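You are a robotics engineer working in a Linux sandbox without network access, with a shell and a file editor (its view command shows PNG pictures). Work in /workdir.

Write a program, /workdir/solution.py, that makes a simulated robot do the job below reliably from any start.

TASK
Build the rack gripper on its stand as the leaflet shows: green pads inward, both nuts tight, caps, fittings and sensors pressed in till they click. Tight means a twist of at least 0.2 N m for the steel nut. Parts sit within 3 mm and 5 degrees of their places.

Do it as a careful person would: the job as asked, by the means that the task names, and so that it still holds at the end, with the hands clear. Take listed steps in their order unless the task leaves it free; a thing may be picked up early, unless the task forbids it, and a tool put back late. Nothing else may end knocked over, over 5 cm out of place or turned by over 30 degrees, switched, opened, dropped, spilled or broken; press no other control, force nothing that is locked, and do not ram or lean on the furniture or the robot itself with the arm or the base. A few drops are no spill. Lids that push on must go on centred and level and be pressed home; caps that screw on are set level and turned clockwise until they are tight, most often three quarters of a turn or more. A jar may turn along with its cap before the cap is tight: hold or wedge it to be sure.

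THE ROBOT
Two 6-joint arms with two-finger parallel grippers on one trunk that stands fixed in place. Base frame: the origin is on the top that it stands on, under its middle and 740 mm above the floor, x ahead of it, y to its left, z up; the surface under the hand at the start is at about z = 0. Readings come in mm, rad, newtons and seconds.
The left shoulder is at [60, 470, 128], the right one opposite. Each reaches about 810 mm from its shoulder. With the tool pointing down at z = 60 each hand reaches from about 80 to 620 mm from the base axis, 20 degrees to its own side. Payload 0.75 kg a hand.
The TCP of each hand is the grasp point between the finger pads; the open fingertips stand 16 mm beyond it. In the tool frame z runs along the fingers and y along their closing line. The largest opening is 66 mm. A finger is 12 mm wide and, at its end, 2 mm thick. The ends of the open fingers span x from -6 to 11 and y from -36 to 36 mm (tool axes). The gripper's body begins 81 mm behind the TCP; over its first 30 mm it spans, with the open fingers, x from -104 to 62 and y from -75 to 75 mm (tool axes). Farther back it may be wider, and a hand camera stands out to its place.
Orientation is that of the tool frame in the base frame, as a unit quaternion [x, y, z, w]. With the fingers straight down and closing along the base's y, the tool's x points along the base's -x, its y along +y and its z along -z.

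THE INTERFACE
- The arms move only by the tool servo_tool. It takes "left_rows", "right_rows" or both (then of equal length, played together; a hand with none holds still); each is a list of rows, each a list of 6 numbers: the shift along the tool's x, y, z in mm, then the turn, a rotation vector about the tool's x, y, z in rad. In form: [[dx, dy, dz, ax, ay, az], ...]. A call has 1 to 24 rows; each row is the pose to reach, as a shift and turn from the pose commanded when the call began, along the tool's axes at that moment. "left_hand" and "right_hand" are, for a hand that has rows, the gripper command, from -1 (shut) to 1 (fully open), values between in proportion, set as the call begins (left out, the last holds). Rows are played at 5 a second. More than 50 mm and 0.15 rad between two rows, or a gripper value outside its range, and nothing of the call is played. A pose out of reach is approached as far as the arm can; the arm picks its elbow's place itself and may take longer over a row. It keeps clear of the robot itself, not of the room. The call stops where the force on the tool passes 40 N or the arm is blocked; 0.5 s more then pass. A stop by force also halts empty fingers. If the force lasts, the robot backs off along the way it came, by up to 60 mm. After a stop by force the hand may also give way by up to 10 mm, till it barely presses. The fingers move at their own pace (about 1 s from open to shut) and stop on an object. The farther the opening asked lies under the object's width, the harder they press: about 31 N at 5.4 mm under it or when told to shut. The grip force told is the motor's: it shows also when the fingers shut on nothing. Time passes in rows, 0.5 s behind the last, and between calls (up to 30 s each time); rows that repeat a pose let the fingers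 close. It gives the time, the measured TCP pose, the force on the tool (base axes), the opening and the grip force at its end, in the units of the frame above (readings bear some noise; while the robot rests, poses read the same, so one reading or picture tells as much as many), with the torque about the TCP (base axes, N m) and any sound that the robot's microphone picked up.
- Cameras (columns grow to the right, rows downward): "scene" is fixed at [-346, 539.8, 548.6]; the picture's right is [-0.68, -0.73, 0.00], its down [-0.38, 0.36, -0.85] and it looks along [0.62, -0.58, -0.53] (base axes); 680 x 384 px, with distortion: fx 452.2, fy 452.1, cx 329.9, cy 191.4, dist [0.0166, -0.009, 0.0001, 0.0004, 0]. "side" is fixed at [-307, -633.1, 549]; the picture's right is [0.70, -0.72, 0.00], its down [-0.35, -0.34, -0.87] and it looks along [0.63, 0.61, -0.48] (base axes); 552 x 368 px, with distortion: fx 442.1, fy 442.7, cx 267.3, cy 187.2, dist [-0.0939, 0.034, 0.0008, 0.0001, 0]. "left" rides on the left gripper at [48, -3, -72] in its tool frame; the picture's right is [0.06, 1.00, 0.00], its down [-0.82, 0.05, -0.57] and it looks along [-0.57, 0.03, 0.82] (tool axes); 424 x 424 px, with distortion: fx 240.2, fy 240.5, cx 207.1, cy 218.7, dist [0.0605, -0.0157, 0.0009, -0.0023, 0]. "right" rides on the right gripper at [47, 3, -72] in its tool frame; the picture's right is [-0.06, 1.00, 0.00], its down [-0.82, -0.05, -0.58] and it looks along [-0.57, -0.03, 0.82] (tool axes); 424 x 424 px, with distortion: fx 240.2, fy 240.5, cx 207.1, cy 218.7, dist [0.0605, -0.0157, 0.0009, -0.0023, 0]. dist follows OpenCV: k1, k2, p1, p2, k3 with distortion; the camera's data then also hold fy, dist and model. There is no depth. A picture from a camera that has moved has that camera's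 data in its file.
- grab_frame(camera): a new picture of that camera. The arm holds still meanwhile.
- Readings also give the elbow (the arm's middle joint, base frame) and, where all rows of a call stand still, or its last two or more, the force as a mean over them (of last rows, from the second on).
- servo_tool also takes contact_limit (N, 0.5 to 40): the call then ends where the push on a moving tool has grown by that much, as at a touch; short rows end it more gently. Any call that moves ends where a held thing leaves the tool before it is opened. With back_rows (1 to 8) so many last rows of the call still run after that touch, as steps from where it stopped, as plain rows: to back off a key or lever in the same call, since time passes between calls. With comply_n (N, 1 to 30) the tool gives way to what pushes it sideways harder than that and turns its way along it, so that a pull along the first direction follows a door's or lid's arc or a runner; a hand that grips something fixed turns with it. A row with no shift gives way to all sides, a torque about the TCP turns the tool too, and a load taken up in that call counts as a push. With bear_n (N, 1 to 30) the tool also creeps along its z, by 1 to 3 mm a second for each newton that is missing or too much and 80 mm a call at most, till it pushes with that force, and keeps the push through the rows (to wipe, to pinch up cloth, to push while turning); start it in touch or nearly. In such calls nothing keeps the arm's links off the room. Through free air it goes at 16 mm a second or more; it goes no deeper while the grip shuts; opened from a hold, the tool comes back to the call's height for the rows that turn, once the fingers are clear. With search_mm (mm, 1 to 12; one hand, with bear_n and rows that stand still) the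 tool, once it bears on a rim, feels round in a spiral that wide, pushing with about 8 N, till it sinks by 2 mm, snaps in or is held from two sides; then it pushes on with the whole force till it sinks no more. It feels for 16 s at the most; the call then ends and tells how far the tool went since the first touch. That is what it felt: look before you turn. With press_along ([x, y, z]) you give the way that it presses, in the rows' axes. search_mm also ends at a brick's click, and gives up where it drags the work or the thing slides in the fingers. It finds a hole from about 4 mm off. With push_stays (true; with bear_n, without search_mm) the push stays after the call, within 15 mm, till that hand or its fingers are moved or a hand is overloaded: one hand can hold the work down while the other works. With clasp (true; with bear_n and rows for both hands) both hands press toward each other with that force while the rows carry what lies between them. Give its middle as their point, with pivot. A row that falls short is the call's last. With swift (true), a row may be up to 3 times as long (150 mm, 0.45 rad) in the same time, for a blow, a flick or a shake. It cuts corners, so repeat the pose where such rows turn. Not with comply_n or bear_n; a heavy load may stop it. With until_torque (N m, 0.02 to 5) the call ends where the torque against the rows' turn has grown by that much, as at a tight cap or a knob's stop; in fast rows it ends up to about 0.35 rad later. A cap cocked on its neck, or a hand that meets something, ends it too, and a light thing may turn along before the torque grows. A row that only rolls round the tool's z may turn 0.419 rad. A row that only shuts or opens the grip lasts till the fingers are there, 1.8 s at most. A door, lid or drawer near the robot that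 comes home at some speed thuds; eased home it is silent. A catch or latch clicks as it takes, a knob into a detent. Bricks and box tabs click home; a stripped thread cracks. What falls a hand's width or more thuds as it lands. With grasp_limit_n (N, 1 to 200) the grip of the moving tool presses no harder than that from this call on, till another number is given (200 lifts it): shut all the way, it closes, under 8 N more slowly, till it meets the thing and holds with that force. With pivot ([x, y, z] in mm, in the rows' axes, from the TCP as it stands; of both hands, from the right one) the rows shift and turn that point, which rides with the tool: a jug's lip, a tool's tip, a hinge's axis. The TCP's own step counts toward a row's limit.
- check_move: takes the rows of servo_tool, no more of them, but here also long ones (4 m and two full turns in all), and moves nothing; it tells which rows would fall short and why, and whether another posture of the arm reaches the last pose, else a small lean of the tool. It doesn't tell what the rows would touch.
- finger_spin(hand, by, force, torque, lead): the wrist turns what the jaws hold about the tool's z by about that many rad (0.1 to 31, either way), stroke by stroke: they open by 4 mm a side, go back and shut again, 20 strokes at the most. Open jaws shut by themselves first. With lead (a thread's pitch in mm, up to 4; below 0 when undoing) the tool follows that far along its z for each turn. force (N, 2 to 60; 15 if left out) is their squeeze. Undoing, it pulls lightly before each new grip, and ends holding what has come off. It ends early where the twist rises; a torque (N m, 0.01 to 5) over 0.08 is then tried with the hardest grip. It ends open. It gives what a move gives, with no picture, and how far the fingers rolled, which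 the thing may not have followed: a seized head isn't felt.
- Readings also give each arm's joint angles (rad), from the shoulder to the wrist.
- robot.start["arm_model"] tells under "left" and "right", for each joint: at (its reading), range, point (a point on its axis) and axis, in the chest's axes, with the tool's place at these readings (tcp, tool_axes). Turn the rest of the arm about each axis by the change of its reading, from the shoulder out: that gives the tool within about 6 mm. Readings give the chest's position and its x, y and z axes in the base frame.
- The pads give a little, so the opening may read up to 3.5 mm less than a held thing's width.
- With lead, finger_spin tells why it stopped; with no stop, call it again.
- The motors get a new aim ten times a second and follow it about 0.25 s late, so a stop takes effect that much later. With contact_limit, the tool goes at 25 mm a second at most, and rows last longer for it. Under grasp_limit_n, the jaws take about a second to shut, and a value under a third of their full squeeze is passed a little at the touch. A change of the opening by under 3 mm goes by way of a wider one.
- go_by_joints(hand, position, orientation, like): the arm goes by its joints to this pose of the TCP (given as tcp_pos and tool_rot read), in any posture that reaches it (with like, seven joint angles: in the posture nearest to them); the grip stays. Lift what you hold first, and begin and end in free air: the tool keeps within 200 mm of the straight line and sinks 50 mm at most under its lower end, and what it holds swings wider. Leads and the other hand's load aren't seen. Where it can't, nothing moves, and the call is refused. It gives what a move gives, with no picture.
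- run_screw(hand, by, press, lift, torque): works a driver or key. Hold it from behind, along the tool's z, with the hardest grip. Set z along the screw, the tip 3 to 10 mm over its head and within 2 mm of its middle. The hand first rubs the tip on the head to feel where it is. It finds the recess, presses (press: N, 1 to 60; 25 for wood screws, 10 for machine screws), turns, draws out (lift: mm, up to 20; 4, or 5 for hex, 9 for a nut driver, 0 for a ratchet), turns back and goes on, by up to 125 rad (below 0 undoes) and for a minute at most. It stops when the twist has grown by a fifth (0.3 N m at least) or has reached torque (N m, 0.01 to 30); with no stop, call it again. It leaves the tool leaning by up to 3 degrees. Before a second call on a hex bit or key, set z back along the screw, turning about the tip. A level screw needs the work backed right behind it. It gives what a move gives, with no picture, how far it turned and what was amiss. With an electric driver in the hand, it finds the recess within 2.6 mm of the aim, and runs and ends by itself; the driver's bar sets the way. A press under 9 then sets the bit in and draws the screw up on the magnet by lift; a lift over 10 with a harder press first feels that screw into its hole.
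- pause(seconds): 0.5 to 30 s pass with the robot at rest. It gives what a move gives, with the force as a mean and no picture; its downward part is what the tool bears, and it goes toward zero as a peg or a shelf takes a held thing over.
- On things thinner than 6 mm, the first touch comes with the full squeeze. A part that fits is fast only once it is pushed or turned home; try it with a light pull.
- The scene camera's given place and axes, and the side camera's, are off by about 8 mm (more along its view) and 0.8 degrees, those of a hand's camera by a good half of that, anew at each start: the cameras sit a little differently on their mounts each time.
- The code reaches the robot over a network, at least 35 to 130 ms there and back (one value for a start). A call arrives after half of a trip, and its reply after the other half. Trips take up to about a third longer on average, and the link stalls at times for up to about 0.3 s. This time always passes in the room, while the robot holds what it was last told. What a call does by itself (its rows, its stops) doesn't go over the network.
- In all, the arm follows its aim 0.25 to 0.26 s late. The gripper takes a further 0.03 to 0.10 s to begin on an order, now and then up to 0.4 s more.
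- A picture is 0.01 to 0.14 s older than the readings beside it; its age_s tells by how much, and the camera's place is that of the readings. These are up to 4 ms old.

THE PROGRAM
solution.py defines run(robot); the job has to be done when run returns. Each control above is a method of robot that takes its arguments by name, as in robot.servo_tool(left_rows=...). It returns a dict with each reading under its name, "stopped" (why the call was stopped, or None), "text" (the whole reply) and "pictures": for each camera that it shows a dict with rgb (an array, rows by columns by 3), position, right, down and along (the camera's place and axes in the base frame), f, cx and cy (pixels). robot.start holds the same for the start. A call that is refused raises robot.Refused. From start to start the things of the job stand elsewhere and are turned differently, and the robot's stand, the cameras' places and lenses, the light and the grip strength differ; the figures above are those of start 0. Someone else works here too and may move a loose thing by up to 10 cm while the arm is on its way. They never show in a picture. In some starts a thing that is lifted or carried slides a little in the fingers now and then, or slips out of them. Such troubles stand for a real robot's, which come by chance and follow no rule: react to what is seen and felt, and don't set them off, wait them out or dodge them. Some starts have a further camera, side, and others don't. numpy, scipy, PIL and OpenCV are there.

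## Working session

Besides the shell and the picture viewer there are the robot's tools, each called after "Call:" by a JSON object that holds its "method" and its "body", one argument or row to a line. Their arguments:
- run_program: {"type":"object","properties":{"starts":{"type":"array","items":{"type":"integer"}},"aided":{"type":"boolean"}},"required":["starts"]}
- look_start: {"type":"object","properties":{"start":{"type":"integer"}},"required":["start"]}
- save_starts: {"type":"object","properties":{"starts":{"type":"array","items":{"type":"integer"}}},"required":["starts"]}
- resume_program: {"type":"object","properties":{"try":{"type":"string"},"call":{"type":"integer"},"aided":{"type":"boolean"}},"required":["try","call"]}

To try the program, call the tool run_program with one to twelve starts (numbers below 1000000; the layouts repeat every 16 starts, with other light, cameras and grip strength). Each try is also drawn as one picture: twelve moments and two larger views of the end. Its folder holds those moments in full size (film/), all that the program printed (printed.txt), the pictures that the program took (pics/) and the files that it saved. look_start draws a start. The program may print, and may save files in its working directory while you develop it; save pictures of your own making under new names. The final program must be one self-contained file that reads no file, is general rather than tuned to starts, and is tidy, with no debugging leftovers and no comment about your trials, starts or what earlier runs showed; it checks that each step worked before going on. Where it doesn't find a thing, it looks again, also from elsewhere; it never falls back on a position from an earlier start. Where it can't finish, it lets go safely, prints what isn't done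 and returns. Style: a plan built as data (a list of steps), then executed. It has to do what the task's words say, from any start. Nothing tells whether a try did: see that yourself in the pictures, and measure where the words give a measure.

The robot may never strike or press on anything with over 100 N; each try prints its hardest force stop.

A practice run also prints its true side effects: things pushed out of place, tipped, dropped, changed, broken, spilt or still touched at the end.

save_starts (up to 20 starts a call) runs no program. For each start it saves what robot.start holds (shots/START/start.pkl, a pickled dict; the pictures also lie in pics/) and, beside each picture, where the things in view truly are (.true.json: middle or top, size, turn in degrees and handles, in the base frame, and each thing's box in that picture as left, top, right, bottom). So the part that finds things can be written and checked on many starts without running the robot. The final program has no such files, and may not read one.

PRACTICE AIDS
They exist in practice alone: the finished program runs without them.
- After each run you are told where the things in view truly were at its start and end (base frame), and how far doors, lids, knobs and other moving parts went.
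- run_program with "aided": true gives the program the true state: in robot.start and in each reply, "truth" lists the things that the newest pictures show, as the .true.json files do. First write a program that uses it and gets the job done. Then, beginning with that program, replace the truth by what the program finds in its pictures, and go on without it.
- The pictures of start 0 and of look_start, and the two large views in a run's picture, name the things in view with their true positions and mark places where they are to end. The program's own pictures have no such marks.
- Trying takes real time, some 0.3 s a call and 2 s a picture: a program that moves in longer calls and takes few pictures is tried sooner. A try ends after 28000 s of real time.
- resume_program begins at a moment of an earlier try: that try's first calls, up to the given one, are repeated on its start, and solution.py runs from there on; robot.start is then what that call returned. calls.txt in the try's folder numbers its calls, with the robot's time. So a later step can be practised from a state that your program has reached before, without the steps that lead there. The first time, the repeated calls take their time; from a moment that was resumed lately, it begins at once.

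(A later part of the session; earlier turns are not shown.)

```bash
cd /workdir/dev; cat bench.py seek.py
```

```text
# ---------------------------------------------------------------- the bench

SLID = spread((0.5, 0.1, 4), 0.5)
SWIVELLED = spread((1.5, 0.3, 4), (0.7, 6, 0.7))


def about_pads(held, covariance):
    """A covariance given at the finger pads, as that of a part held in this frame."""
    moves = adjoint(inverse(held) @ pose(PAD))
    return moves @ covariance @ moves.T


def on_table(frame, covariance):
    """A covariance given along the table's axes, as that of a part that rests in this frame."""
    moves = adjoint(pose(rotation=frame[:3, :3].T))
    return moves @ covariance @ moves.T


class Bench:
    """What is known of the table: the arms, the stand, the parts and whatever is in the way."""

    def __init__(self, robot):
        self.robot, self.sounds = robot, []
        self.arms = [Arm(robot, side, self.sounds) for side in ("left", "right")]
        self.tracker = Tracker(self.arms)
        self.finger_views = {arm: 0 for arm in self.arms}
        self.loose, self.lost, self.misses, self.built, self.done = [], [], [], {}, []
        self.clutter = Hull(np.zeros((1, 1, 1), bool), (0, 0, 0), (1, 1, 1))
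        self.trunk = [(MAST_FOOT, pose()), (MAST, pose((5, 0, 110), about("y", -19.8)))]
        self.trunk += [(ARM_FOOT, upright(*arm.shoulder[:2])) for arm in self.arms]

    def resting(self):
        return [thing for thing in self.loose + list(self.built.values()) if thing.carrier is None]

    def bodies(self, without=None):
        beside = [(shape, self.built["stand"].frame @ place) for shape, place in BESIDE_THE_STAND if self.built]
        return self.trunk + beside + [(thing.kind.shape, thing.frame) for thing in self.resting() if thing is not without]

    def set_stand(self, frame):
        self.built["stand"] = Thing(STAND)
        self.tracker.put(self.built["stand"], frame, spread((40, 40, 0.2), (0.05, 0.05, 6)))

    def add(self, kind, frame, doubt):
        """Starts to track a loose part that was found near a frame."""
        self.loose.append(Thing(kind))
        self.tracker.put(self.loose[-1], frame, on_table(frame, doubt))
        return self.loose[-1]

    def lose(self, part, place):
        """Notes that a part has to be looked for around a place."""
        self.loose.remove(part)
        self.lost.append((part.kind, place))

    def take_back(self, name):
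        """Counts a part as not mounted, and the steps on it as not done."""
        del self.built[name]
        self.done = [step for step in self.done if step.name != name]

    def clicked(self):
        return self.sounds[-1:] not in ([], ["pop"])

    def shoot(self, arm, pressed=False):
        shot = Shot(arm, arm.picture())
        self.tracker.moved(arm, pressed)
        if arm.load is None and self.finger_views[arm] < 4:
            self.finger_views[arm] += self.tracker.learn_mount(shot)
        return shot

    def screens(self, shot, thing):
        """The bodies that may hide a thing in a picture, with their frames in the camera."""
        back, held = inverse(shot.camera), shot.arm.load
        place = thing.frame if thing.carrier is None else shot.arm.tool(shot.joints) @ thing.frame
        near = [(other.kind.shape, back @ other.frame, -0.3) for other in self.resting()
                if other is not thing and norm(other.frame[:2, 3] - place[:2, 3]) < 170]
        return near + ([(held.kind.shape, inverse(shot.arm.mount) @ held.frame, 1.0)] if held not in (None, thing) else [])

    def find(self, shot, thing, slack=0.0):
        seen, _, covariance = self.tracker.expect(shot, thing)
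        return shot.locate(thing.kind.shape, seen, covariance + slack, self.screens(shot, thing), thing.kind.coarse)

    def sight(self, shot, thing, least=0.42, slacks=()):
        """Matches a thing where it is expected, or with a slack if that fits clearly better, and learns from it if it is there."""
        match, needed = self.find(shot, thing), 0.0
        for slack in slacks:
            wider = self.find(shot, thing, slack) if match.score < 0.75 else match
            if wider.score > max(match.score + 0.1, least):
                match, needed = wider, slack
        self.tracker.loosen(thing, needed)
        if match.score < least or match.count < 25:
            return False
        self.tracker.learn(shot, thing, match)
        return True

    def sight_guides(self, shot, more=None):
        """Matches the large bodies of the work, which tell where the hand is."""
        guides = [self.built[name] for name in ("stand", "housing") if name in self.built]
        return sum(self.sight(shot, thing) for thing in guides + [more] * (more not in guides + [None]))

    def sight_around(self, shot, place, without=None):
        """Matches the loose parts that stand near a place."""
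        for part in self.loose:
            if part is not without and norm(part.frame[:2, 3] - place[:2]) < 90:
                self.sight(shot, part, 0.5)

    def sight_load(self, shot):
        """Matches the part in the hand, which may have slid or swivelled in the fingers."""
        arm, part = shot.arm, shot.arm.load
        self.tracker.loosen(part, about_pads(part.frame, spread((0.1, 0.05, 0.15), (0.05, 0.15, 0.05))))
        score = self.find(shot, part).score
        if score < 0.27:
            swivels = [pose(PAD, about("y", angle)) @ pose(-PAD) @ part.frame for angle in range(-84, 85, 12)]
            match = max((shot.locate(part.kind.shape, inverse(arm.mount) @ held, about_pads(held, spread((3, 0.4, 3), (0.5, 5, 0.5))),
                                     (), part.kind.coarse) for held in swivels), key=lambda match: match.score * match.count ** 0.5)
            say('   swivel', score, match.score, match.count, difference(pose(PAD), arm.mount @ match.frame @ inverse(part.frame) @ pose(PAD)) * (1, 1, 1, 57, 57, 57))
            if match.score > max(score + 0.2, 0.3):
                held = arm.mount @ match.frame
                self.tracker.put(part, held, about_pads(held, spread((1, 0.3, 1), (0.5, 3, 0.5))), carrier=arm)
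        return self.sight(shot, part, 0.24, [about_pads(part.frame, slack) for slack in (SLID, SWIVELLED)[part.kind.repeats > 0:]])

    def routes(self, arm, goal):
        """Ways up, across and down to a tool frame, as legs: the lowest that keep clear of everything, then the others."""
        start, goal, bodies = arm.tool(), arm.drawn_in(goal), self.bodies() + [(self.clutter, pose())]
        points, tight = hand_skin(arm.opening)[::2], []
        if arm.load:
            points = np.r_[points, carry(arm.load.frame, arm.load.kind.coarse.points)]
        aside, goal = raised(sidestep(points, start, bodies), 10), sidestep(points, goal, bodies)
        for lift in (0, 25, 50, 80, 120, 160, 200):
            for detour in (False, True):
                level = max(aside[2, 3], goal[2, 3]) + lift
                corners = [arm.solve(arm.drawn_in(raised(frame, level - frame[2, 3]))) for frame in (aside, goal)]
                if detour:
                    middle = arm.tool(np.mean(corners, 0))
                    middle[:2, 3] += 0.4 * ((250, 0.6 * arm.shoulder[1]) - middle[:2, 3])
                    corners.insert(1, arm.solve(arm.drawn_in(raised(middle, level - middle[2, 3]))))
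                path = np.concatenate([np.linspace(a, b, int(np.abs(a - b).max() / 0.05) + 2) for a, b in zip(corners, corners[1:])])
                cloud = np.concatenate([carry(arm.tool(q), points) for q in path])
                room = min(clearance(cloud, bodies, 35), cloud[:, 2].min() - 60)
                legs = [(arm.line(start, aside) + arm.line(aside, arm.tool(corners[0])), 30), (corners[1:], 30 if arm.load else 46),
                        (arm.line(arm.tool(corners[-1]), goal), 30)]
                if room > 28:
                    yield legs
                else:
                    tight.append((-room, legs))
        yield from (legs for _, legs in sorted(tight, key=first))

    def route(self, arm, goal, beyond=()):
        """The first route that the robot allows, with some joint angles beyond its end, or None."""
        arm.anchor()
        return next((legs for legs in islice(self.routes(arm, goal), 4)
                     if arm.allows([q for corners, _ in legs for q in corners] + list(beyond))), None)

    def permits(self, arm, goal, target):
        self.make_way(arm)
        return self.route(arm, goal, arm.line(goal, target)) is not None

    def room_to_open(self, arm, part):
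        """The widest opening with which the hand can let go of a part and rise."""
        for spare in (30, 22, 14):
            fingers = carry(arm.tool(), np.concatenate(both_fingers(FINGER_SKIN, arm.grip.opening(spare))))
            if clearance(swept(fingers + (0, 0, 2), 40), self.bodies(part), 4) > 3.5:
                return arm.grip.opening(spare)
        return arm.grip.opening(8)

    def make_way(self, arm=None):
        """Parks all arms but this one."""
        for other in self.arms:
            if other is not arm and not other.parked:
                self.park(other)

    def travel(self, arm, goal, opening=None):
        self.make_way(arm)
        self.move(arm, goal, opening)

    def move(self, arm, goal, opening=None):
        legs = self.route(arm, goal) or next(self.routes(arm, goal))
        arm.parked = False
        if not arm.follow(legs, opening):
            raise Trouble(f"the {arm.side} arm was stopped on its way")

    def park(self, arm):
        outward = np.sign(arm.shoulder[1])
        self.move(arm, pose((250, 400 * outward, 270), tool_down(-20 * outward)))
        arm.parked = True


# ---------------------------------------------------------------- seeking parts by their colours

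CELL = 2.0
TABLE_AREA = (-170, 770, -590, 530)
TABLE_TINT = np.array([-0.11, 0.09])
COLOURS = {STAND: "plain", HOUSING: "grey", PLATE: "orange", COVER: "black", SENSOR: "yellow", PINION: "yellow",
           CAP: "red", FITTING: "blue", JAW: "plain", NUT: "grey", FINGER: "grey"}
PAINTED_FROM = {SENSOR: 33, FITTING: 21}


def ramp(value, start, end):
    return np.clip((value - start) / (end - start), 0, 1)


class Glance:
    """Which pixels of a picture show the table and which the colours of the parts."""

    def __init__(self, shot):
        self.arm, self.joints, self.focus, self.centre, self.free = shot.arm, shot.joints, shot.focus, shot.centre, shot.free
        logs = np.log(np.maximum(shot.rgb, 0) + 6)
        tints = np.dstack([logs[..., 0] - logs[..., 1], logs[..., 2] - logs[..., 1], logs.mean(2)])
        bluest = tints[shot.free & (np.abs(tints[..., :2] - TABLE_TINT).max(2) < 0.3) & (tints[..., 2] > 3.7)]
        blueness = bluest[:, 1] - bluest[:, 0]
        table = np.median(bluest[blueness > np.percentile(blueness, 90) - 0.09], 0) if len(bluest) else np.zeros(3)
        red, blue, bright = np.moveaxis(tints - table, 2, 0)
        neutral = ramp(red - blue, 0.06, 0.12) * ramp(red - blue, 0.5, 0.35)
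        other = np.maximum(ramp(np.hypot(red, blue), 0.05, 0.09), ramp(bright, -0.7, -0.95))
        self.colours = {name: np.uint8(255 * share) for name, share in {
            "table": 1 - other,
            "other": other,
            "plain": neutral,
            "grey": neutral * ramp(bright, -1.05, -0.8),
            "black": ramp(bright, -0.55, -0.8) * ramp(np.abs(red - blue), 0.6, 0.45),
            "orange": ramp(red, 0.4, 0.55) * ramp(blue, -0.35, -0.55),
            "red": ramp(red, 0.4, 0.7) * ramp(blue + 0.3 * red, -0.15, 0),
            "yellow": ramp(blue, -0.25, -0.45) * ramp(red, 0.65, 0.5) * ramp(red, -0.05, 0.05),
            "blue": ramp(blue - red, 0.15, 0.4),
            "warm": ramp(red - blue, -0.2, 0.7)}.items()}

    @property
    def camera(self):
        return self.arm.tool(self.joints) @ self.arm.mount


class Floor:
    """A level surface on which parts may rest: its colour, its height and its free cells."""

    def __init__(self, colour="table", height=0, cells=True):
        self.colour, self.height, self.cells = colour, height, cells


class Map:
    """The colours that some pictures show on level planes over the table."""

    def __init__(self, glances):
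        self.glances, self.corner, self.layers = glances, np.array(TABLE_AREA[::2], float), {}
        self.size = (int((TABLE_AREA[1] - TABLE_AREA[0]) / CELL), int((TABLE_AREA[3] - TABLE_AREA[2]) / CELL))
        self.x, self.y = np.meshgrid(*(np.float32(low + CELL * np.arange(count)) for low, count in zip(self.corner, self.size)))

    def layer(self, colour, height):
        """The share of the pictures that show a colour at a height, the near and steep ones counting most."""
        if (colour, height) not in self.layers:
            total, weights = np.zeros((2,) + self.x.shape, np.float32)
            for glance in self.glances:
                camera = np.float32(glance.camera)
                plane = inverse(camera) @ pose((*self.corner, height)) @ np.diag([CELL, CELL, 1, 1])
                lens = np.array([[glance.focus[0], 0, glance.centre[0]], [0, glance.focus[1], glance.centre[1]], [0, 0, 1]])
                share, free = (cv2.warpPerspective(picture, lens @ plane[:3, [0, 1, 3]], self.size, flags=cv2.INTER_LINEAR | cv2.WARP_INVERSE_MAP)
                               for picture in (glance.colours[colour], np.uint8(glance.free)))
                dx, dy, dz = self.x - camera[0, 3], self.y - camera[1, 3], height - camera[2, 3]
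                ahead = dx * camera[0, 2] + dy * camera[1, 2] + dz * camera[2, 2] > 0
                weight = free * ahead * (300 * dz / (dx ** 2 + dy ** 2 + dz ** 2 + 100 ** 2)) ** 2
                total, weights = total + weight * share / 255, weights + weight
            self.layers[colour, height] = total / (weights + 0.02)
        return self.layers[colour, height]

    def vacant(self, bodies, margin):
        """The cells that lie clear of these bodies."""
        taken = np.zeros(self.x.shape, np.uint8)
        for shape, frame in bodies:
            for corners in shape.corners():
                cv2.fillConvexPoly(taken, cv2.convexHull(np.int32(np.round((carry(frame, corners)[:, :2] - self.corner) / CELL))), 1)
        return cv2.distanceTransform(1 - taken, cv2.DIST_L2, 3) > margin / CELL

    def around(self, place, radius):
        return np.hypot(self.x - place[0], self.y - place[1]) < radius

    def surroundings(self, floor, height):
        """Where a floor shows, as seen at a height over it; what is known to stand beside it counts partly."""
        if (floor, height) not in self.layers:
            shown = sum(self.layer(colour, height + floor.height) for colour in {"table", floor.colour})
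            self.layers[floor, height] = np.maximum(shown, 0.7 * np.logical_not(floor.cells))
        return self.layers[floor, height]

    def likeness(self, look, cells, yaw, floor):
        """How well a look suits the pictures over these cells of a floor, turned by a yaw."""
        result = 1.0
        for patches in look.groups:
            score = 0
            for colour, height, points, weight in patches:
                layer = self.surroundings(floor, height) if colour == "table" else self.layer(colour, height + floor.height)
                steps = np.round(points @ about("z", yaw)[:2, :2].T / CELL).astype(int) @ (1, self.size[0])
                score = score + weight * layer.take(cells[:, None] + steps, mode="clip").mean(1)
            result = result * np.clip(score, 0, 1)
        return result

    def seek(self, look, floor, wanted=True, least=0.25):
        """The frames at which a part with some look may rest in the wanted cells of a floor, each with its score, the best first."""
        kind, (colour, height, *_), lift = look.kind, look.groups[0][0], floor.height
        wanted = wanted & floor.cells & (cv2.blur(self.layer(colour, height + lift), (look.reach, look.reach)) > 12 / look.reach ** 2)
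        if floor.colour == "table":
            wanted &= cv2.blur(self.layer("table", height), (int(1.5 * kind.shape.high[1]) + 15,) * 2) > 0.15
        if look.repeats:
            wanted[1::2] = wanted[:, 1::2] = False
        cells, yaws = np.flatnonzero(wanted), np.arange(0, 360 / look.repeats, 6) if look.repeats else [0]
        scores = np.array([self.likeness(look, cells, yaw, floor) for yaw in yaws])
        best, places, found = scores.max(0), np.c_[self.x.take(cells), self.y.take(cells)], []
        while len(found) < 4 and best.max(initial=0) > least:
            at = best.argmax()
            frame = upright(*places[at], lift, yaws[scores[:, at].argmax()]) @ look.rest
            found.append((float(best[at]), frame))
            best[at] = best[kind.shape.gap(carry(inverse(frame), np.c_[places, np.full(len(places), lift + 2)])) < 12] = 0
        return found

    def clutter(self, bodies):
        """Whatever else stands on the table beyond the robot's own place: the room through which no picture shows the table."""
        filled, levels = self.vacant(bodies, 22) & (self.x > 150), []
        for height in range(0, 150, 10):
            filled = filled & (self.layer("other", height) > 0.8)
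            filled = cv2.morphologyEx(np.uint8(filled), cv2.MORPH_OPEN, np.ones((5, 5), np.uint8)) > 0
            levels.append(filled[::3, ::3].T)
            del self.layers["other", height]
        return Hull(np.dstack(levels), (*self.corner, 0), (3 * CELL, 3 * CELL, 10))


def thinned(points, count):
    return points[np.random.default_rng(0).permutation(len(points))[:count]]


def disc(x, y, radius):
    points = np.mgrid[-radius:radius + 1, -radius:radius + 1].reshape(2, -1).T
    return thinned(points[np.linalg.norm(points, axis=1) <= radius], 50) + (x, y)


class Upright:
    """How a part shows on level planes: groups of patches that all have to be seen, its top faces and the table around."""

    def __init__(self, kind):
        anchor = kind.grips[0].pinch * (1, 1, 0) if kind.grips else np.zeros(3)
        self.kind, self.rest, self.repeats, self.reach, shape = kind, pose(-anchor), kind.repeats, 9, kind.shape
        points = np.mgrid[shape.low[0] - 14:shape.high[0] + 14, shape.low[1] - 14:shape.high[1] + 14].reshape(2, -1).T
        levels = np.unique(np.r_[shape.boxes[:, 5], shape.rods[:, 4]])
        gaps = np.array([shape.gap(np.c_[points, np.full(len(points), level - 0.01)]) for level in levels])
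        tops, away, points = np.max((gaps == 0) * levels[:, None], 0), gaps.min(0), points - anchor[:2]
        levels = [level for level in levels if (tops == level).sum() > 0.12 * (tops > 0).sum()] if kind.repeats else levels[-1:]
        self.groups = [[(COLOURS[kind], round(level), thinned(points[tops == level], 80), 1 / len(levels)) for level in levels],
                       [("table", round(levels[0]), thinned(points[(away > 3) & (away < 11)], 120), 1.1)]]
        if kind is HOUSING:
            ports = {side: np.concatenate([disc(70 * k, 42 * side, 12) for k in BOTH]) for side in BOTH}
            self.groups.append([("other", 13, ports[1], 0.3)] + [("warm", 13, ports[side], 6 * side) for side in BOTH])


class Fallen:
    """How a part shows in another rest: its colour where it is painted, no table within it, and the table around."""

    def __init__(self, kind, rest):
        self.kind, self.rest, self.repeats, self.reach = kind, rest, int(tilt_of(rest) < 170), 21
        own = np.random.default_rng(0).uniform(kind.shape.low, kind.shape.high, (12000, 3))
        own = own[kind.shape.holds(own)]
        body, painted = carry(rest, own), own[:, 2] > PAINTED_FROM.get(kind, 0)
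        points = np.mgrid[-75:75:2, -45:45:2].reshape(2, -1).T
        away = np.linalg.norm(points[:, None] - body[None, :500, :2], axis=2).min(1)
        height = round(body[:, 2].mean())
        self.groups = [[(COLOURS[kind], round(body[painted, 2].mean()), body[painted, :2][:80], 1.15)],
                       [("other", height, body[:80, :2], 1.05)],
                       [("table", height, thinned(points[(away > 5) & (away < 13)], 120), 1.1)]]


LOOKS = {kind: [Upright(kind)] + [Fallen(kind, rest) for rest in kind.rests[1:]] for kind in COLOURS}
```

```bash
cd /workdir/dev; cat survey.py grasp.py
```

```text
# ---------------------------------------------------------------- surveying the table

KIT = {HOUSING: 1, PLATE: 1, COVER: 1, SENSOR: 2, PINION: 1, CAP: 2, FITTING: 2, JAW: 2, NUT: 2, FINGER: 2}
LOOKOUT_HEIGHT = 280
LOOKOUTS = {"left": ((240, 80, -10, 0), (400, 150, -20, 10), (370, 260, -35, 0), (390, 440, -5, 0), (250, 400, -20, 0),
                     (300, 290, -175, -10), (230, 225, -105, 0), (110, 160, -135, 0), (90, 270, -85, 0), (170, 70, -60, 0)),
            "right": ((210, -70, 70, 0), (390, -150, 30, 10), (460, -260, 10, 15), (505, -430, 5, 15), (385, -525, -10, 0),
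                      (425, -370, -75, 0), (360, -330, 25, 0), (370, -250, 185, -10), (225, -230, -5, 0), (260, -450, 5, 0),
                      (220, -320, 180, -10), (110, -280, 75, 0), (110, -160, 135, 0))}
FAR_TURNS = (-100, -35, 35, 100)
NEAR_TURNS = (0, 90, -90, 45, -45, 135, -135, 180)
FLAT = spread((5, 5, 0.2), (0.05, 0.05, 8))
LEANING = spread(5, 8)


def lookouts(arm):
    return [pose((x, y, LOOKOUT_HEIGHT), tool_down(yaw, lean)) for x, y, yaw, lean in LOOKOUTS[arm.side]]


def look_from(bench, arm, frame):
    """Takes a picture from a tool frame and calibrates the arm by the work if that shows."""
    bench.travel(arm, frame, FULL_OPENING)
    shot = bench.shoot(arm)
    bench.sight_guides(shot)
    return shot


def look_at(bench, arm, point, distance, turns, lean=0):
    """Yields pictures of a point from those sides that the arm has room for, given as turns off its own direction."""
    ahead = np.degrees(np.arctan2(*(point[:2] - arm.shoulder[:2])[::-1]))
    for off in turns:
        frame = arm.drawn_in(pose(point, tool_down(ahead + off, lean)) @ pose((0.1 * distance, 0, -distance)))
        room = clearance(carry(frame, hand_skin(FULL_OPENING)), bench.bodies() + [(bench.clutter, pose())], 25)
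        if room == 25 and arm.reaches(frame, 0.3) and bench.permits(arm, frame, frame):
            yield look_from(bench, arm, frame)


def arms_near(bench, point):
    return sorted(bench.arms, key=lambda arm: abs(norm(point[:2] - arm.shoulder[:2]) - 330) + 100 * arm.parked)


def look_closely(bench, point):
    """Yields close pictures of a point, with the hand that is best placed first."""
    return chain.from_iterable(look_at(bench, arm, point, 110, NEAR_TURNS, 20) for arm in arms_near(bench, point))


def look_around(bench):
    """Maps the whole table with both hands, each calibrated by the stand first."""
    stand, glances = bench.built["stand"].frame[:3, 3], []
    for arm in bench.arms:
        outward = np.sign(arm.shoulder[1])
        shots = chain(look_at(bench, arm, stand, 260, (50 * outward, -70 * outward)), look_at(bench, arm, stand, 200, (-130, 0, 130)),
                      (look_from(bench, arm, frame) for frame in lookouts(arm)))
        glances += [Glance(shot) for shot in shots]
    bench.glances = glances
    return Map(glances)


def find_stand(bench, _):
    """Looks around for something in the stand's colour and size, and then right at it for the stand's edges."""
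    for arm in bench.arms:
        for frame in lookouts(arm):
            for _, guess in Map([Glance(look_from(bench, arm, frame))]).seek(LOOKS[STAND][0], Floor(), least=0.5)[:2]:
                for shot in look_at(bench, arm, guess[:3, 3], LOOKOUT_HEIGHT, (0, 30 * np.sign(arm.shoulder[1]))):
                    for score, place in Map([Glance(shot)]).seek(LOOKS[STAND][0], Floor(), least=0.75)[:1]:
                        match = shot.locate(STAND.shape, inverse(shot.camera) @ place, spread(12, 3))
                        place = shot.camera @ match.frame
                        say('stand', score, match.score, match.count, place[:3, 3], yaw_of(place))
                        if match.score > 0.5 and match.count > 300:
                            bench.set_stand(upright(*place[:2, 3], 0, 90 + wrap(yaw_of(place) - 90, 180)))
                            bench.sight_guides(shot)
                            return
    raise Trouble("the stand was not found")


def floors(bench, chart, kind):
    """The table, and for a small part the flat parts too, and the stand's base if the part's colour shows on it."""
    found = [Floor("table", 0, chart.vacant(bench.bodies(), 3))]
    flats = [(part, round(part.kind.height)) for part in bench.loose if part.kind in (PLATE, COVER) and not kind.repeats]
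    flats += [(bench.built["stand"], 14)] * (COLOURS[kind] in ("red", "yellow", "blue"))
    for flat, height in flats:
        others = [(part.kind.shape, part.frame) for part in bench.resting() if part is not flat and part.kind is kind]
        found.append(Floor(COLOURS[flat.kind], height, ~chart.vacant([(flat.kind.shape, flat.frame)], 1) & chart.vacant(others, 6)))
    return found


def candidates(chart, looks, levels, wanted=True, least=0.4):
    """Where a part may rest that is not known yet, each with its score, the best first."""
    return sorted((found for look in looks for floor in levels for found in chart.seek(look, floor, wanted, least)), key=first, reverse=True)


def survey(bench, _):
    """Finds the loose parts, and whatever else stands on the table."""
    chart = look_around(bench)
    for kind, count in KIT.items():
        for score, frame in candidates(chart, LOOKS[kind][:1], floors(bench, chart, kind))[:count]:
            say('found', kind.name, round(score, 2), frame[:3, 3], yaw_of(frame))
            bench.add(kind, frame, FLAT)
    bench.clutter = chart.clutter(bench.bodies())


def evidence(match):
    return max(match.score - 0.25, 0) * match.count


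def try_out(bench, probe, shots, frame, doubt):
    """Fits a part to the picture that it suits best and then to all of them; gives the evidence, its frame and its doubt."""
    bench.tracker.put(probe, frame, on_table(frame, doubt))
    shot, match = max(((shot, bench.find(shot, probe)) for shot in shots), key=lambda pair: evidence(pair[1]))
    frame = shot.camera @ match.frame
    bench.tracker.put(probe, frame, np.linalg.inv(np.linalg.inv(on_table(frame, doubt)) + match.information) + spread(0.7, 0.3))
    matches = [match for shot in shots for match in [bench.find(shot, probe)] if match.count > 25]
    say('   trial', doubt is LEANING, frame[:3, 3], round(tilt_of(frame)), round(yaw_of(frame)), [(round(m.score, 2), m.count) for m in matches])
    fits = matches and np.median([match.score for match in matches]) > 0.4
    if not fits or any(norm(other.kind.middle(other.frame) - probe.kind.middle(frame)) < 10 for other in bench.resting()):
        return 0.0, frame, doubt
    return sum(map(evidence, matches)) * (0.75 if doubt is LEANING else 1), frame, doubt


def guesses(kind, frame):
    """The frames that a map can hardly tell from this one."""
    turns = (0,) if not 45 < tilt_of(frame) < 135 else range(0, 360, 30) if kind in (CAP, NUT, PINION) else (0, 180)
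    return [pose(kind.middle(frame), about("z", yaw)) @ pose(-kind.middle(frame)) @ frame for yaw in turns]


def identify(bench, kind, guess, glances=()):
    """Looks closely at what may be a part and tracks it in the rest whose edges fit best; tells whether any did."""
    middle = kind.middle(guess)
    shots = list(islice(look_closely(bench, middle), 3))
    for shot in shots:
        bench.sight_around(shot, middle)
    chart, probe = Map([*glances, *map(Glance, shots)]), Thing(kind)
    levels, wanted = floors(bench, chart, kind), chart.around(middle, 45)
    frames = [guess] + [same for look in LOOKS[kind] for _, frame in candidates(chart, [look], levels, wanted, 0.1)[:1] for same in guesses(kind, frame)]
    trials = sorted((try_out(bench, probe, shots, frame, FLAT) for frame in frames if shots), key=first, reverse=True)
    trials += [try_out(bench, probe, shots, frame, LEANING) for frame in [guess, raised(guess, 8)] + [frame for _, frame, _ in trials[:2]] if shots]
    weight, frame, doubt = max(trials, key=first, default=(0, None, None))
    if weight:
        part = bench.add(kind, frame, doubt / 4 + spread(1, 0.5))
        for shot in shots:
            bench.sight(shot, part)
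        say('identified', kind.name, kind.middle(part.frame), tilt_of(part.frame), yaw_of(part.frame))
    return weight > 0


def search(bench, kind, place=None):
    """Looks for a part around a place, or else all over the table; tells whether it was found."""
    if place is None:
        chart, wanted = look_around(bench), True
    else:
        below = place * (1, 1, 0)
        shots = chain.from_iterable(look_at(bench, arm, below, 270, FAR_TURNS) for arm in arms_near(bench, below))
        chart = Map([Glance(shot) for shot in islice(shots, 4)])
        wanted = chart.around(place, 220)
    found = candidates(chart, LOOKS[kind], floors(bench, chart, kind), wanted, 0.2)
    misses = lambda frame: sum(norm(kind.middle(frame)[:2] - spot) < 30 for spot in bench.misses)
    for _ in range(4 if found else 0):
        score, frame = max(found, key=lambda pair: pair[0] * 0.3 ** misses(pair[1]))
        say('again', kind.name, round(score, 2), kind.middle(frame), tilt_of(frame), yaw_of(frame))
        if identify(bench, kind, frame, chart.glances):
            return True
        bench.misses.append(kind.middle(frame)[:2])
    return False


# ---------------------------------------------------------------- choosing a grasp

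MOUNTING_LEANS = {NUT: (0,), CAP: (0, 20, -20, 25, -25), SENSOR: (0, 10, -10, 20, -20, 30, -30)}
USUAL_LEANS = (0, 10, -10, 20, -20)
ANY_LEANS = (*range(-140, 141, 10), -135, -45, 45, 135)
RELAY_COST = {SENSOR: 7, FITTING: 4, FINGER: 3}


@cache
def finger_skins(*openings):
    return np.concatenate([side for opening in openings for side in both_fingers(FINGER_SKIN, opening)])


def grasp_frame(kind, grip, yaw, lean):
    """The tool's frame in that of a part; a leaning tool grips higher, so that its tips come no lower."""
    rise = 5 * (np.cos(np.radians(lean)) - 1) + 7 * abs(np.sin(np.radians(lean)))
    pad = PAD * (0, 1, 1) if kind is NUT else PAD
    return pose(grip.pinch + (0, 0, rise), tool_down(grip.yaw + yaw, lean)) @ pose(-pad)


@cache
def grasps(kind, mounting):
    """The grips and tool frames with which a part can be mounted, or only be carried."""
    grips = kind.grips[:1] if mounting else kind.grips
    leans = MOUNTING_LEANS.get(kind, USUAL_LEANS) if mounting else ANY_LEANS
    yaws = (0, 180) if kind.repeats == 1 and not (mounting and kind is FINGER) else (0,)
    return [(grip, frame) for grip in grips for yaw in yaws for lean in leans for frame in [grasp_frame(kind, grip, yaw, lean)]
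            if kind.shape.gap(carry(frame, PALM_SKIN)).min() > 7 and kind.shape.gap(carry(frame, finger_skins(grip.width + 3))).min() > 0.4]


def tips_height(tool):
    return carry(tool, [(-2, 0, 16.3), (10, 0, 16.3)])[:, 2].min()


def strain(arm, tool, rise):
    """A cost of the arm's posture at a tool frame and so many mm above it; infinite if it cannot work there."""
    if tool[2, 2] > -0.42 or abs(tool[2, 1]) > 0.35 or not (arm.reaches(tool) and arm.reaches(raised(tool, rise))):
        return np.inf
    q, lean = arm.solve(raised(tool, rise)), 180 - tilt_of(tool)
    return (lean / 17) ** 2 + 12 * max(0.95 - q[2], 0) + 4 * max(abs(q[5]) - 2.5, 0) + 4 * max(0.6 - q[4], 0)


class Transfer:
    """A way to carry a part: the arm, its grip, its tool in the part's frame, and the frames of the part at both ends."""

    def __init__(self, cost, arm, part, grip, grasp, turn_at_start, end):
        self.cost, self.arm, self.part, self.grip, self.grasp = cost, arm, part, grip, grasp
        self.turn_at_start, self.end = turn_at_start, end

    def over_part(self, height):
        return raised(self.part.frame @ self.turn_at_start @ self.grasp, height)

    def lookout(self):
        return self.over_part(40) @ pose((0, 0, -40))


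class Handling:
    """Works out how a part can be handled among everything else."""

    def __init__(self, bench, part):
        self.bench, self.part, self.kind, self.bodies = bench, part, part.kind, bench.bodies(part)

    def crowding(self, arm, tool, rise, grip, spare):
        """A cost of what is near the hand, open or shut, at a tool frame and above it; infinite if it has no room."""
        opened, fingers = finger_skins(grip.opening(spare)), finger_skins(grip.width - 1, grip.opening(spare))
        tips, cloud = carry(tool, opened[opened[:, 2] > 0]), carry(tool, np.r_[fingers[fingers[:, 2] <= 0], PALM_SKIN])
        if tips[:, 2].min() < -2.5 or cloud[:, 2].min() < 5 or clearance(cloud, self.bodies, 2) < 2:
            return np.inf
        low, cloud = cloud[:, 2].min(), swept(cloud, rise + 35)
        at_tips, at_hand = clearance(swept(tips, rise), self.bodies, 8), clearance(cloud, self.bodies, min(low, 16))
        if at_tips < 0.8 or at_hand < 2:
            return np.inf
        eye, pad = carry(raised(tool, 10), arm.mount[:3, 3]), carry(tool, [PAD, PAD / 3])
        hidden = any(shape.hides(carry(inverse(frame), pad), carry(inverse(frame), eye), 4).any()
                     for shape, frame in self.bodies if shape is FINGER.shape)
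        shunned = clearance(cloud, self.bench.trunk + [(self.bench.clutter, pose())], 22)
        return 4 * hidden + 2 / at_tips + 12 / at_hand + 0.3 * (22 - shunned)

    def cheapest(self, arm, options, rise, grip, spare):
        """The cost and the best of some options, each a cost of its own, a tool frame and a frame of the part."""
        best = (np.inf, None, None)
        for cost, tool, frame in sorted(((cost + strain(arm, tool, rise), tool, frame) for cost, tool, frame in options), key=first):
            if cost + 1 >= best[0] - 1e-6:
                break
            best = min(best, (cost + self.crowding(arm, tool, rise, grip, spare), tool, frame), key=first)
        return best

    def ends(self, frames):
        return [(cost, same) for cost, frame in frames for same in self.kind.turned(frame)]

    def transfers(self, ends, rise, mounting, origin=None):
        """The ways to carry the part to one of these frames, each given with a cost; the best way comes first."""
        origin, ways = self.part.frame if origin is None else origin, []
        starts, ends = self.kind.turned(origin), self.ends(ends)
        for arm in self.bench.arms:
            for grip, grasp in grasps(self.kind, mounting):
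                lifts = [max(1 - tips_height(start @ grasp), 0) for start in starts]
                options = [(0, raised(start @ grasp, lift), start) for start, lift in zip(starts, lifts) if lift < 3.5]
                cost, tool, start = self.cheapest(arm, options, 15, grip, 16)
                if cost < np.inf:
                    held = inverse(start) @ tool
                    more, _, end = self.cheapest(arm, [(more, end @ held, end) for more, end in ends], rise, grip, 8)
                    ways.append(Transfer(cost + more + 0.2 * arm.parked, arm, self.part, grip, held, inverse(origin) @ start, end))
        return sorted((way for way in ways if way.cost < np.inf), key=lambda way: way.cost)

    def spots(self, rest, count=6):
        """Frames on the table between the arms at which the part has room in a rest, the best first."""
        bodies = self.bodies + [(self.bench.clutter, pose())]
        size = np.linalg.norm(carry(rest, self.kind.shape.points)[:, :2], axis=1).max()
        spots = [(x, y) for x in range(110, 480, 20) for y in range(-200, 201, 20)]
        rooms = [clearance(np.array([[x, y, z] for z in (5, 30, 60, 90)]), bodies, size + 55) - size for x, y in spots]
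        merits = [room - 0.3 * max(max(np.hypot(*(spot - arm.shoulder[:2])) for arm in self.bench.arms) - 530, 0)
                  for spot, room in zip(spots, rooms)]
        chosen = []
        for index in np.argsort(merits)[::-1]:
            if rooms[index] > 14 and len(chosen) < count and all(norm(np.subtract(spots[index], spot)) > 45 for spot in chosen):
                chosen.append(spots[index])
        repeats = self.kind.repeats if tilt_of(rest) < 1 or tilt_of(rest) > 179 else 1
        return [(0, upright(x, y, 0, yaw) @ rest) for x, y in chosen for yaw in (range(0, 360 // repeats, 45) if repeats else (0,))]

    def stops(self, spots, ends, rise, mounting):
        """Those of some spots from which the part can be carried on to one of these ends, each with the cost of that."""
        stops = [(way.cost + RELAY_COST.get(self.kind, 2), spot) for _, spot in spots for way in self.transfers(ends, rise, mounting, spot)[:1]]
        return sorted(stops, key=first)[:12]

    def relays(self, ends, rise):
        """The ways to stand the part on a spot from which it can be mounted, or else to lay it ready for being stood up."""
        stops = self.stops(self.spots(pose()), ends, rise, True)
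        ways, tilt = self.transfers(stops, 15, False), tilt_of(self.part.frame)
        if tilt > 45:
            lying = self.kind.rests[1] if tilt > 150 else self.kind.rest_near(self.part.frame)
            if not any(way.cost < stops[0][0] + 24 for way in ways):
                ways += self.transfers(self.stops(self.spots(lying, 3), stops[:3], 15, False), 15, False)
        return ways


def first_permitted(bench, ways):
    """The best of some ways that the robot's own body does not bar."""
    for way in sorted(ways, key=lambda way: way.cost)[:30]:
        if bench.permits(way.arm, way.lookout(), way.over_part(0)):
            return way
    return None
```

```bash
cd /workdir/dev; cat work.py
```

```text
# ---------------------------------------------------------------- picking and placing

LYING = spread(1.0, (0.05, 0.05, 1.0))
SEATED = spread((0.5, 0.5, 0.3), (0.3, 0.3, 0.6))
ANYHOW = spread((2, 2, 3), 3)
RIGID = spread(0.2, 0.3)
SNAPPING = (CAP, FITTING, SENSOR)


def downward(arm):
    return (-arm.tool()[2, :3]).tolist()


def missing(bench, part):
    """Notes that a part is not where it was, and gives the trouble to raise."""
    bench.lose(part, part.kind.middle(part.frame))
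    return Trouble(f"the {part.kind.name} is not where it was")


def hover(bench, way, witness, doubt):
    """Brings the open hand over a part; tells whether it sees a witness of its place: the part itself, or one fixed on it."""
    bench.travel(way.arm, way.lookout(), way.grip.opening(16))
    shot = bench.shoot(way.arm)
    bench.sight_guides(shot)
    bench.tracker.loosen(witness, doubt)
    if not bench.sight(shot, witness, 0.35):
        return False
    bench.sight_around(shot, way.part.frame[:3, 3], way.part)
    return True


def take_hold(bench, way, witness):
    """Comes down on a part and shuts the fingers on it; gives its frame in the tool's, or None if it was not there."""
    arm, part = way.arm, way.part
    rim = min(carry(part.frame, part.kind.shape.points)[:, 2].max() - carry(way.over_part(0), PAD)[2], 16) + 10
    for height in (rim + 10, rim + 3):
        arm.step(way.over_part(height))
    if not bench.sight(bench.shoot(arm), witness, 0.35):
        return None
    for above in ((), (rim + 10, rim + 3)):
        for height in (*above, rim - 2, rim / 2, 2, 0):
            arm.step(way.over_part(height))
        miss = arm.settle(way.over_part(0), within=(1.5, 1.3, 1.5), tries=3)
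        say('pick miss', miss)
        if (miss < 2.5).all():
            break
    if not bench.sight(bench.shoot(arm), witness, 0.25):
        return None
    held, arm.grip = inverse(arm.tool()) @ part.frame @ way.turn_at_start, way.grip
    arm.shut()
    if arm.holds_load():
        return held
    arm.release(way.grip.opening(16))
    return None


def pick(bench, way):
    """Picks up a loose part and measures how it sits in the fingers, which have centred it between them."""
    arm, part = way.arm, way.part
    held = take_hold(bench, way, part) if hover(bench, way, part, on_table(part.frame, LYING)) else None
    if held is None:
        raise missing(bench, part)
    slip = difference(pose(PAD), held @ way.grasp @ pose(PAD))
    held = nudge(pose(PAD), slip * (1, 0, 1, 0, 1, 0)) @ pose(-PAD) @ inverse(way.grasp)
    bench.tracker.put(part, held, about_pads(held, spread((0.6, 0.3, 0.8), (0.6, 1.0, 0.6))), carrier=arm)
    arm.load = part
    arm.step(raised(arm.tool(), 30))
    bench.sight_load(bench.shoot(arm))


class Placing:
    """Brings the part in a hand onto a seat that is given from a base, or onto the table."""

    def __init__(self, bench, arm, base, seat):
        self.bench, self.arm, self.part, self.base, self.seat = bench, arm, arm.load, base, seat
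        up, pinch = seat[2, :3], arm.grip.pinch
        self.foot = pinch - (pinch @ up - (self.part.kind.shape.points @ up).min()) * up

    def goal(self, height):
        return raised(self.base.frame @ self.seat if self.base else self.seat, height) @ inverse(self.part.frame)

    def point(self):
        return carry(self.part.frame, self.foot)

    def height(self):
        return (carry(self.arm.tool(), self.point()) - carry(self.goal(0), self.point()))[2]

    def step(self, height):
        self.arm.step(self.goal(height), self.point())

    def look(self, pressed=False):
        """Measures the part in the hand and its seat anew; tells whether the part was seen."""
        shot = self.bench.shoot(self.arm, pressed)
        seen = self.bench.sight_load(shot)
        if self.base and self.base.kind in (JAW, FINGER):
            self.bench.tracker.loosen(self.base, spread((1, 0.3, 0.1), (0.1, 0.3, 0.3)))
        self.bench.sight_guides(shot, self.base)
        return seen

    def check_hold(self, planned):
        """Makes sure that the hand still has room at the seat if the part has slid from its planned frame in the fingers."""
        slide = difference(planned @ pose(self.arm.grip.pinch), self.part.frame @ pose(self.arm.grip.pinch))
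        if norm(slide[:3]) > 4 or np.degrees(norm(slide[3:])) > 4:
            say('   SLID', slide * (1, 1, 1, 57, 57, 57))
            if Handling(self.bench, self.part).cheapest(self.arm, [(0, self.goal(3), None)], 15, self.arm.grip, 8)[0] == np.inf:
                raise Trouble(f"the {self.part.kind.name} has slid too far in the fingers")

    def align(self, height, planned):
        """Comes down to a height over the seat in steps, which keeps the joints sliding one way, and looks in between."""
        self.check_hold(planned)
        self.bench.travel(self.arm, self.goal(height + 32))
        for attempt in range(4):
            for heights in ((18, 12), (8, 5, 2.5, 0)):
                if not (self.look() or self.look()):
                    raise Trouble(f"the {self.part.kind.name} is not seen in the fingers")
                self.check_hold(planned)
                for above in heights:
                    self.step(height + above)
            miss = self.arm.miss(self.goal(height), self.point())
            say('align miss', miss)
            if (miss < (1.0 + 0.3 * attempt, 4.0, 1.5)).all():
                break
            self.step(height + 28)

    def push(self, force, rows=3, **options):
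        self.arm.play([self.arm.aim] * rows, bear_n=force, press_along=downward(self.arm), **options)
        say('push at', round(self.height(), 1), self.arm.miss(self.goal(0), self.point()))

    def lower(self, floor, stride=3.0, patience=2):
        """Comes down in short steps until the part has stopped so many times in a row, or nearly to a floor."""
        stalls = 0
        while stalls < patience and self.height() > floor + 1:
            before = self.height()
            self.step(max(before - stride, floor))
            stalls = stalls + 1 if before - self.height() < 0.8 else 0
        say('lowered to', round(self.height(), 1), self.arm.miss(self.goal(0), self.point()))

    def astray(self):
        across, _, turned_off = self.arm.miss(self.goal(0), self.point())
        return across > 4.5 or turned_off > 5.5

    def within(self, depth):
        return self.height() < depth and not self.astray()

    def feel_in(self, depth, force, floor):
        """Lowers the part and feels for the way in; tells whether it has clicked or is seen less than some mm over its seat."""
        self.bench.sounds.clear()
        self.lower(floor)
        for _ in range(3):
            if not (self.bench.clicked() or self.height() < depth or self.astray()):
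                self.push(force, search_mm=3)
        if self.part.kind in SNAPPING and self.within(depth) and not self.bench.clicked():
            self.push(25, rows=10)
        if self.bench.clicked() or not self.within(depth):
            return self.bench.clicked()
        seen = self.look(pressed=True)
        say('seen at', seen, round(self.height(), 1), self.arm.miss(self.goal(0), self.point()))
        return seen and self.within(depth + 3)

    def insert(self, planned, entry, depth, force, floor=-1.5):
        for _ in range(4):
            self.align(entry + 2, planned)
            if self.feel_in(depth, force, floor):
                return
            self.arm.rise(entry + 15 - self.height())
        raise Trouble(f"the {self.part.kind.name} did not go in")

    def let_go(self, doubt, height=0.0):
        arm, part = self.arm, self.part
        opening, arm.load = self.bench.room_to_open(arm, part), None
        self.bench.tracker.put(part, raised(self.seat, height), doubt, base=self.base)
        arm.release(opening)
        arm.rise(max(part.kind.height + 15, 50))


def set_down(bench, arm, frame):
    """Sets the part in a hand on the table, eases the arm before the fingers open, and sees that the part stays."""
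    placing, part, planned = Placing(bench, arm, None, frame), arm.load, arm.load.frame
    bench.travel(arm, placing.goal(35))
    placing.look()
    placing.check_hold(planned)
    for height in (20, 12, 7):
        placing.step(height)
    placing.lower(3)
    placing.lower(-3.5, 2.0, 1)
    arm.play([arm.relaxed()] * 3)
    arm.load = None
    arm.release(arm.grip.opening(5))
    placing.let_go(on_table(frame, spread((2, 2, 0.2), (0.05, 0.05, 2))))
    seen = bench.sight(bench.shoot(arm), part)
    say('   set down', seen); truth(bench, part, True)
    if not seen:
        raise missing(bench, part)


def carry_to_spot(bench, way):
    """Carries a part to a spot on the table; one that was turned over on the way is identified anew."""
    part, turned_over = way.part, abs(tilt_of(way.part.frame) - tilt_of(way.end)) > 45
    pick(bench, way)
    Placing(bench, way.arm, None, way.end).check_hold(inverse(way.grasp))
    set_down(bench, way.arm, way.end)
    if turned_over and not part.kind.repeats:
        bench.loose.remove(part)
        identify(bench, part.kind, part.frame)


def put_aside(bench, part):
    handling = Handling(bench, part)
    way = first_permitted(bench, handling.transfers(handling.spots(part.kind.rest_near(part.frame), 4), 15, False))
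    if way is None:
        raise Trouble(f"no way was found to move the {part.kind.name} aside")
    carry_to_spot(bench, way)


def put_back(bench, arm):
    """Sets the part in a hand on the table in whichever rest the hand can reach, upright if it can."""
    handling, part = Handling(bench, arm.load), arm.load
    options = [(cost + 20 * (index > 0), end @ inverse(part.frame), end) for index, rest in enumerate(part.kind.rests)
               for cost, end in handling.ends(handling.spots(rest))]
    end = handling.cheapest(arm, options, 15, arm.grip, 8)[2]
    if end is None:
        spot = handling.spots(pose())[0][1]
        end = pose(spot[:3, 3]) @ part.kind.on_table(tool_down(-70 * np.sign(arm.shoulder[1])) @ part.frame[:3, :3])
    set_down(bench, arm, end)


def neighbours(bench, part, within):
    """The smaller loose parts that stand on a part or this near to it, the nearest first."""
    gaps = {other: clearance(carry(other.frame, other.kind.shape.points), [(part.kind.shape, part.frame)], within)
            for other in bench.loose if other is not part and other.kind.grips[0].width <= part.kind.grips[0].width}
    return sorted((other for other, gap in gaps.items() if gap < within), key=gaps.get)


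def fetch(bench, step):
    """Picks up a part for a step, by way of a spot between the arms if need be; what is in its way is put aside first."""
    base, rise = bench.built[step.base], step.entry + 8
    for _ in range(7):
        if not any(part.kind is step.kind for part in bench.loose) and not search(bench, step.kind):
            raise Trouble(f"no {step.kind.name} was found")
        parts, ends = [part for part in bench.loose if part.kind is step.kind], [(0, base.frame @ step.seat)]
        direct = [way for part in parts if tilt_of(part.frame) < 45 for way in Handling(bench, part).transfers(ends, rise, True)]
        way = (first_permitted(bench, [way for way in direct if way.cost < 7])
               or first_permitted(bench, direct + [way for part in parts for way in Handling(bench, part).relays(ends, rise)]))
        in_the_way = neighbours(bench, way.part, 5) if way else neighbours(bench, parts[0], 60)
        if way: say('way', way in direct, way.arm.side, way.cost, 'lean', tilt_of(way.grasp @ pose(rotation=DOWN)), 'yaw', yaw_of(way.end @ way.grasp @ pose(rotation=DOWN)), way.part.frame[:3, 3], way.end[:3, 3], [o.kind.name for o in in_the_way])
        if in_the_way:
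            put_aside(bench, in_the_way[0])
        elif way in direct:
            seat = inverse(base.frame) @ way.end
            pick(bench, way)
            return Placing(bench, way.arm, base, seat), inverse(way.grasp)
        elif way:
            carry_to_spot(bench, way)
        else:
            break
    raise Trouble(f"no way was found to carry the {step.kind.name}")


# ---------------------------------------------------------------- the actions

ROLL_RANGE = 2.85
FINGER_SEAT = upright(45, 0, 21.5)
CAP_SEAT = upright(-8.5, 0, 10)


def on_its_seat(bench, part, shots):
    """Tells whether one of some pictures shows a mounted part within a few mm and degrees of where it should be."""
    for shot in shots:
        match = max((bench.find(shot, part, slack) for slack in (0.0, ANYHOW)), key=lambda match: match.score)
        off = np.abs(difference(bench.tracker.expect(shot, part)[0], match.frame)) * (1, 1, 1, 1, 1, part.kind.repeats > 0)
        say('   CHECK', round(match.score, 2), match.count, off * (1, 1, 1, 57, 57, 57))
        if match.count > 25 and match.score > 0.36 and (off < (5, 3.5, 4, 0.14, 0.14, 0.14)).all():
            bench.sight(shot, part)
            return True
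    return False


def review(bench, name, shots=()):
    """Makes sure that a mounted part sits on its seat; if it does not, it counts as lost."""
    part = bench.built[name]
    middle = part.kind.middle(part.frame)
    if not on_its_seat(bench, part, chain(shots, islice(look_closely(bench, middle), 3))):
        bench.take_back(name)
        bench.lost.append((part.kind, middle))
        raise Trouble(f"the {name} is not on its seat")


def finish(bench, step, placing, doubt=SEATED, height=0.0):
    bench.loose.remove(placing.part)
    bench.built[step.name] = placing.part
    placing.let_go(doubt, height)
    shot = bench.shoot(placing.arm)
    bench.sight_guides(shot)
    review(bench, step.name, [shot])


def mount(bench, step):
    placing, planned = fetch(bench, step)
    placing.insert(planned, step.entry, 3.2 if step.kind is COVER else 4.5, 8 if step.kind is FINGER else 12)
    finish(bench, step, placing)


def best_hold(bench, name):
    """The best way to take hold of a mounted part where it is, rather with the arm that is already there."""
    part = bench.built[name]
    ways = Handling(bench, part).transfers([(0, part.frame)], 15, True)
    if not ways:
        raise Trouble(f"no way was found to take hold of the {name}")
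    return min(ways, key=lambda way: way.cost + 2 * way.arm.parked)


def centre(bench, step):
    """Slides a jaw along its runner to its place, if it is not there."""
    jaw, base = bench.built[step.name], bench.built[step.base]
    finger, cap = (step.name.replace("jaw", name) for name in ("finger", "cap"))
    witness = finger if finger in bench.built else step.name

    def take_along():
        if finger in bench.built:
            bench.tracker.put(bench.built[finger], FINGER_SEAT, RIGID, base=jaw)
            bench.tracker.put(bench.built[cap], CAP_SEAT, RIGID, base=bench.built[finger])

    for _ in range(5):
        way = best_hold(bench, step.name)
        if not hover(bench, way, bench.built[witness], spread((2.5, 0.3, 0.1), (0.1, 0.1, 0.5))):
            review(bench, witness)
        seen = bench.built[witness].frame @ (inverse(FINGER_SEAT) if witness == finger else pose())
        arm, off = way.arm, carry(inverse(base.frame @ step.seat), seen[:3, 3])[0]
        say('jaw off', off, way.arm.side, way.cost); truth(bench, step)
        bench.tracker.put(jaw, step.seat @ pose((off, 0, 0)), SEATED, base=base)
        take_along()
        if abs(off) < 1.4:
            return
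        bench.travel(arm, way.lookout(), way.grip.opening(16))
        held = take_hold(bench, way, bench.built[witness])
        if held is None:
            continue
        for _ in range(5):
            seat = base.frame @ step.seat
            off = carry(inverse(seat), (arm.tool() @ held)[:3, 3])[0]
            say('  off', off)
            if abs(off) < 0.7:
                break
            arm.step(pose(-off * seat[:3, 0]) @ arm.tool())
        bench.tracker.put(jaw, step.seat @ pose((off, 0, 0)), SEATED, base=base)
        take_along()
        arm.release(bench.room_to_open(arm, jaw))
        arm.rise(80)
    raise Trouble(f"the {step.name} did not slide to its place")


def start_on_its_stud(bench, step):
    placing, planned = fetch(bench, step)
    placing.insert(planned, step.entry, 5.0, 6, 6.0)
    finish(bench, step, placing, spread((0.5, 0.5, 2), 0.5), 6.0)


def tighten(bench, step):
    """Turns a nut stroke by stroke until it resists, then slowly up to its torque."""
    nut, base, way, axis = bench.built[step.name], bench.built[step.base], best_hold(bench, step.name), PAD * (0, 0, 1)
    arm, resists = way.arm, False

    def goal(height):
        return pose(carry(base.frame @ step.seat, (0, 0, height)), tool_down(yaw_of(arm.tool() @ pose(rotation=DOWN)))) @ pose(-axis)

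    bench.travel(arm, way.over_part(50))
    for _ in range(16):
        arm.roll(-ROLL_RANGE, opening=way.grip.opening(11))
        shot = bench.shoot(arm)
        bench.sight(shot, base)
        bench.tracker.loosen(nut, spread((0.1, 0.1, 1.5), 0.1))
        bench.sight(shot, nut)
        gap = carry(inverse(base.frame @ step.seat), nut.frame[:3, 3])[2]
        say('nut gap', gap)
        for height in (30, 22, 16, 12):
            arm.step(goal(max(gap, 0) + height), axis)
        say(arm.settle(goal(max(gap, 0) + 11), axis, (1.5, 2.0, 2.0), 3))
        arm.shut()
        if resists:
            stopped = not arm.roll(arm.aim[5] + 1.0, 0.045, until_torque=0.3)
        else:
            stopped = not arm.roll(ROLL_RANGE, until_torque=0.15)
        say('   M', arm.torque, 'q5', arm.joints[5], 'axis', carry(arm.tool(), axis))
        arm.release(way.grip.opening(7))
        arm.rise(30)
        if stopped and resists and gap < 2:
            return
        resists = stopped
    raise Trouble(f"the {step.name} did not get tight")


def plug_in(bench, step):
    placing, planned = fetch(bench, step)
    placing.insert(planned, step.entry, 1.5, 8)
    finish(bench, step, placing)


def press_home(bench, step):
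    """Presses on a part with the shut fingertips, unless it has clicked and stayed in."""
    part = bench.built[step.name]
    for force in (20, 24, 28):
        if bench.clicked():
            return
        way = best_hold(bench, step.name)
        if not hover(bench, way, part, RIGID):
            review(bench, step.name)
        arm, rotation = way.arm, way.over_part(0)[:3, :3]
        tip = np.array([3.5 - 3 * np.clip(6 * rotation[2, 0], -1, 1), 0, 16])
        arm.shut()
        for height in (25, 16, 10, 6, 4):
            arm.step(pose(carry(part.frame, (0, 0, part.kind.height + height)), rotation) @ pose(-tip), tip)
        arm.play([arm.aim] * 12, bear_n=force, press_along=downward(arm))
        arm.rise(50)
    if not bench.clicked():
        raise Trouble(f"the {step.name} did not click")
```

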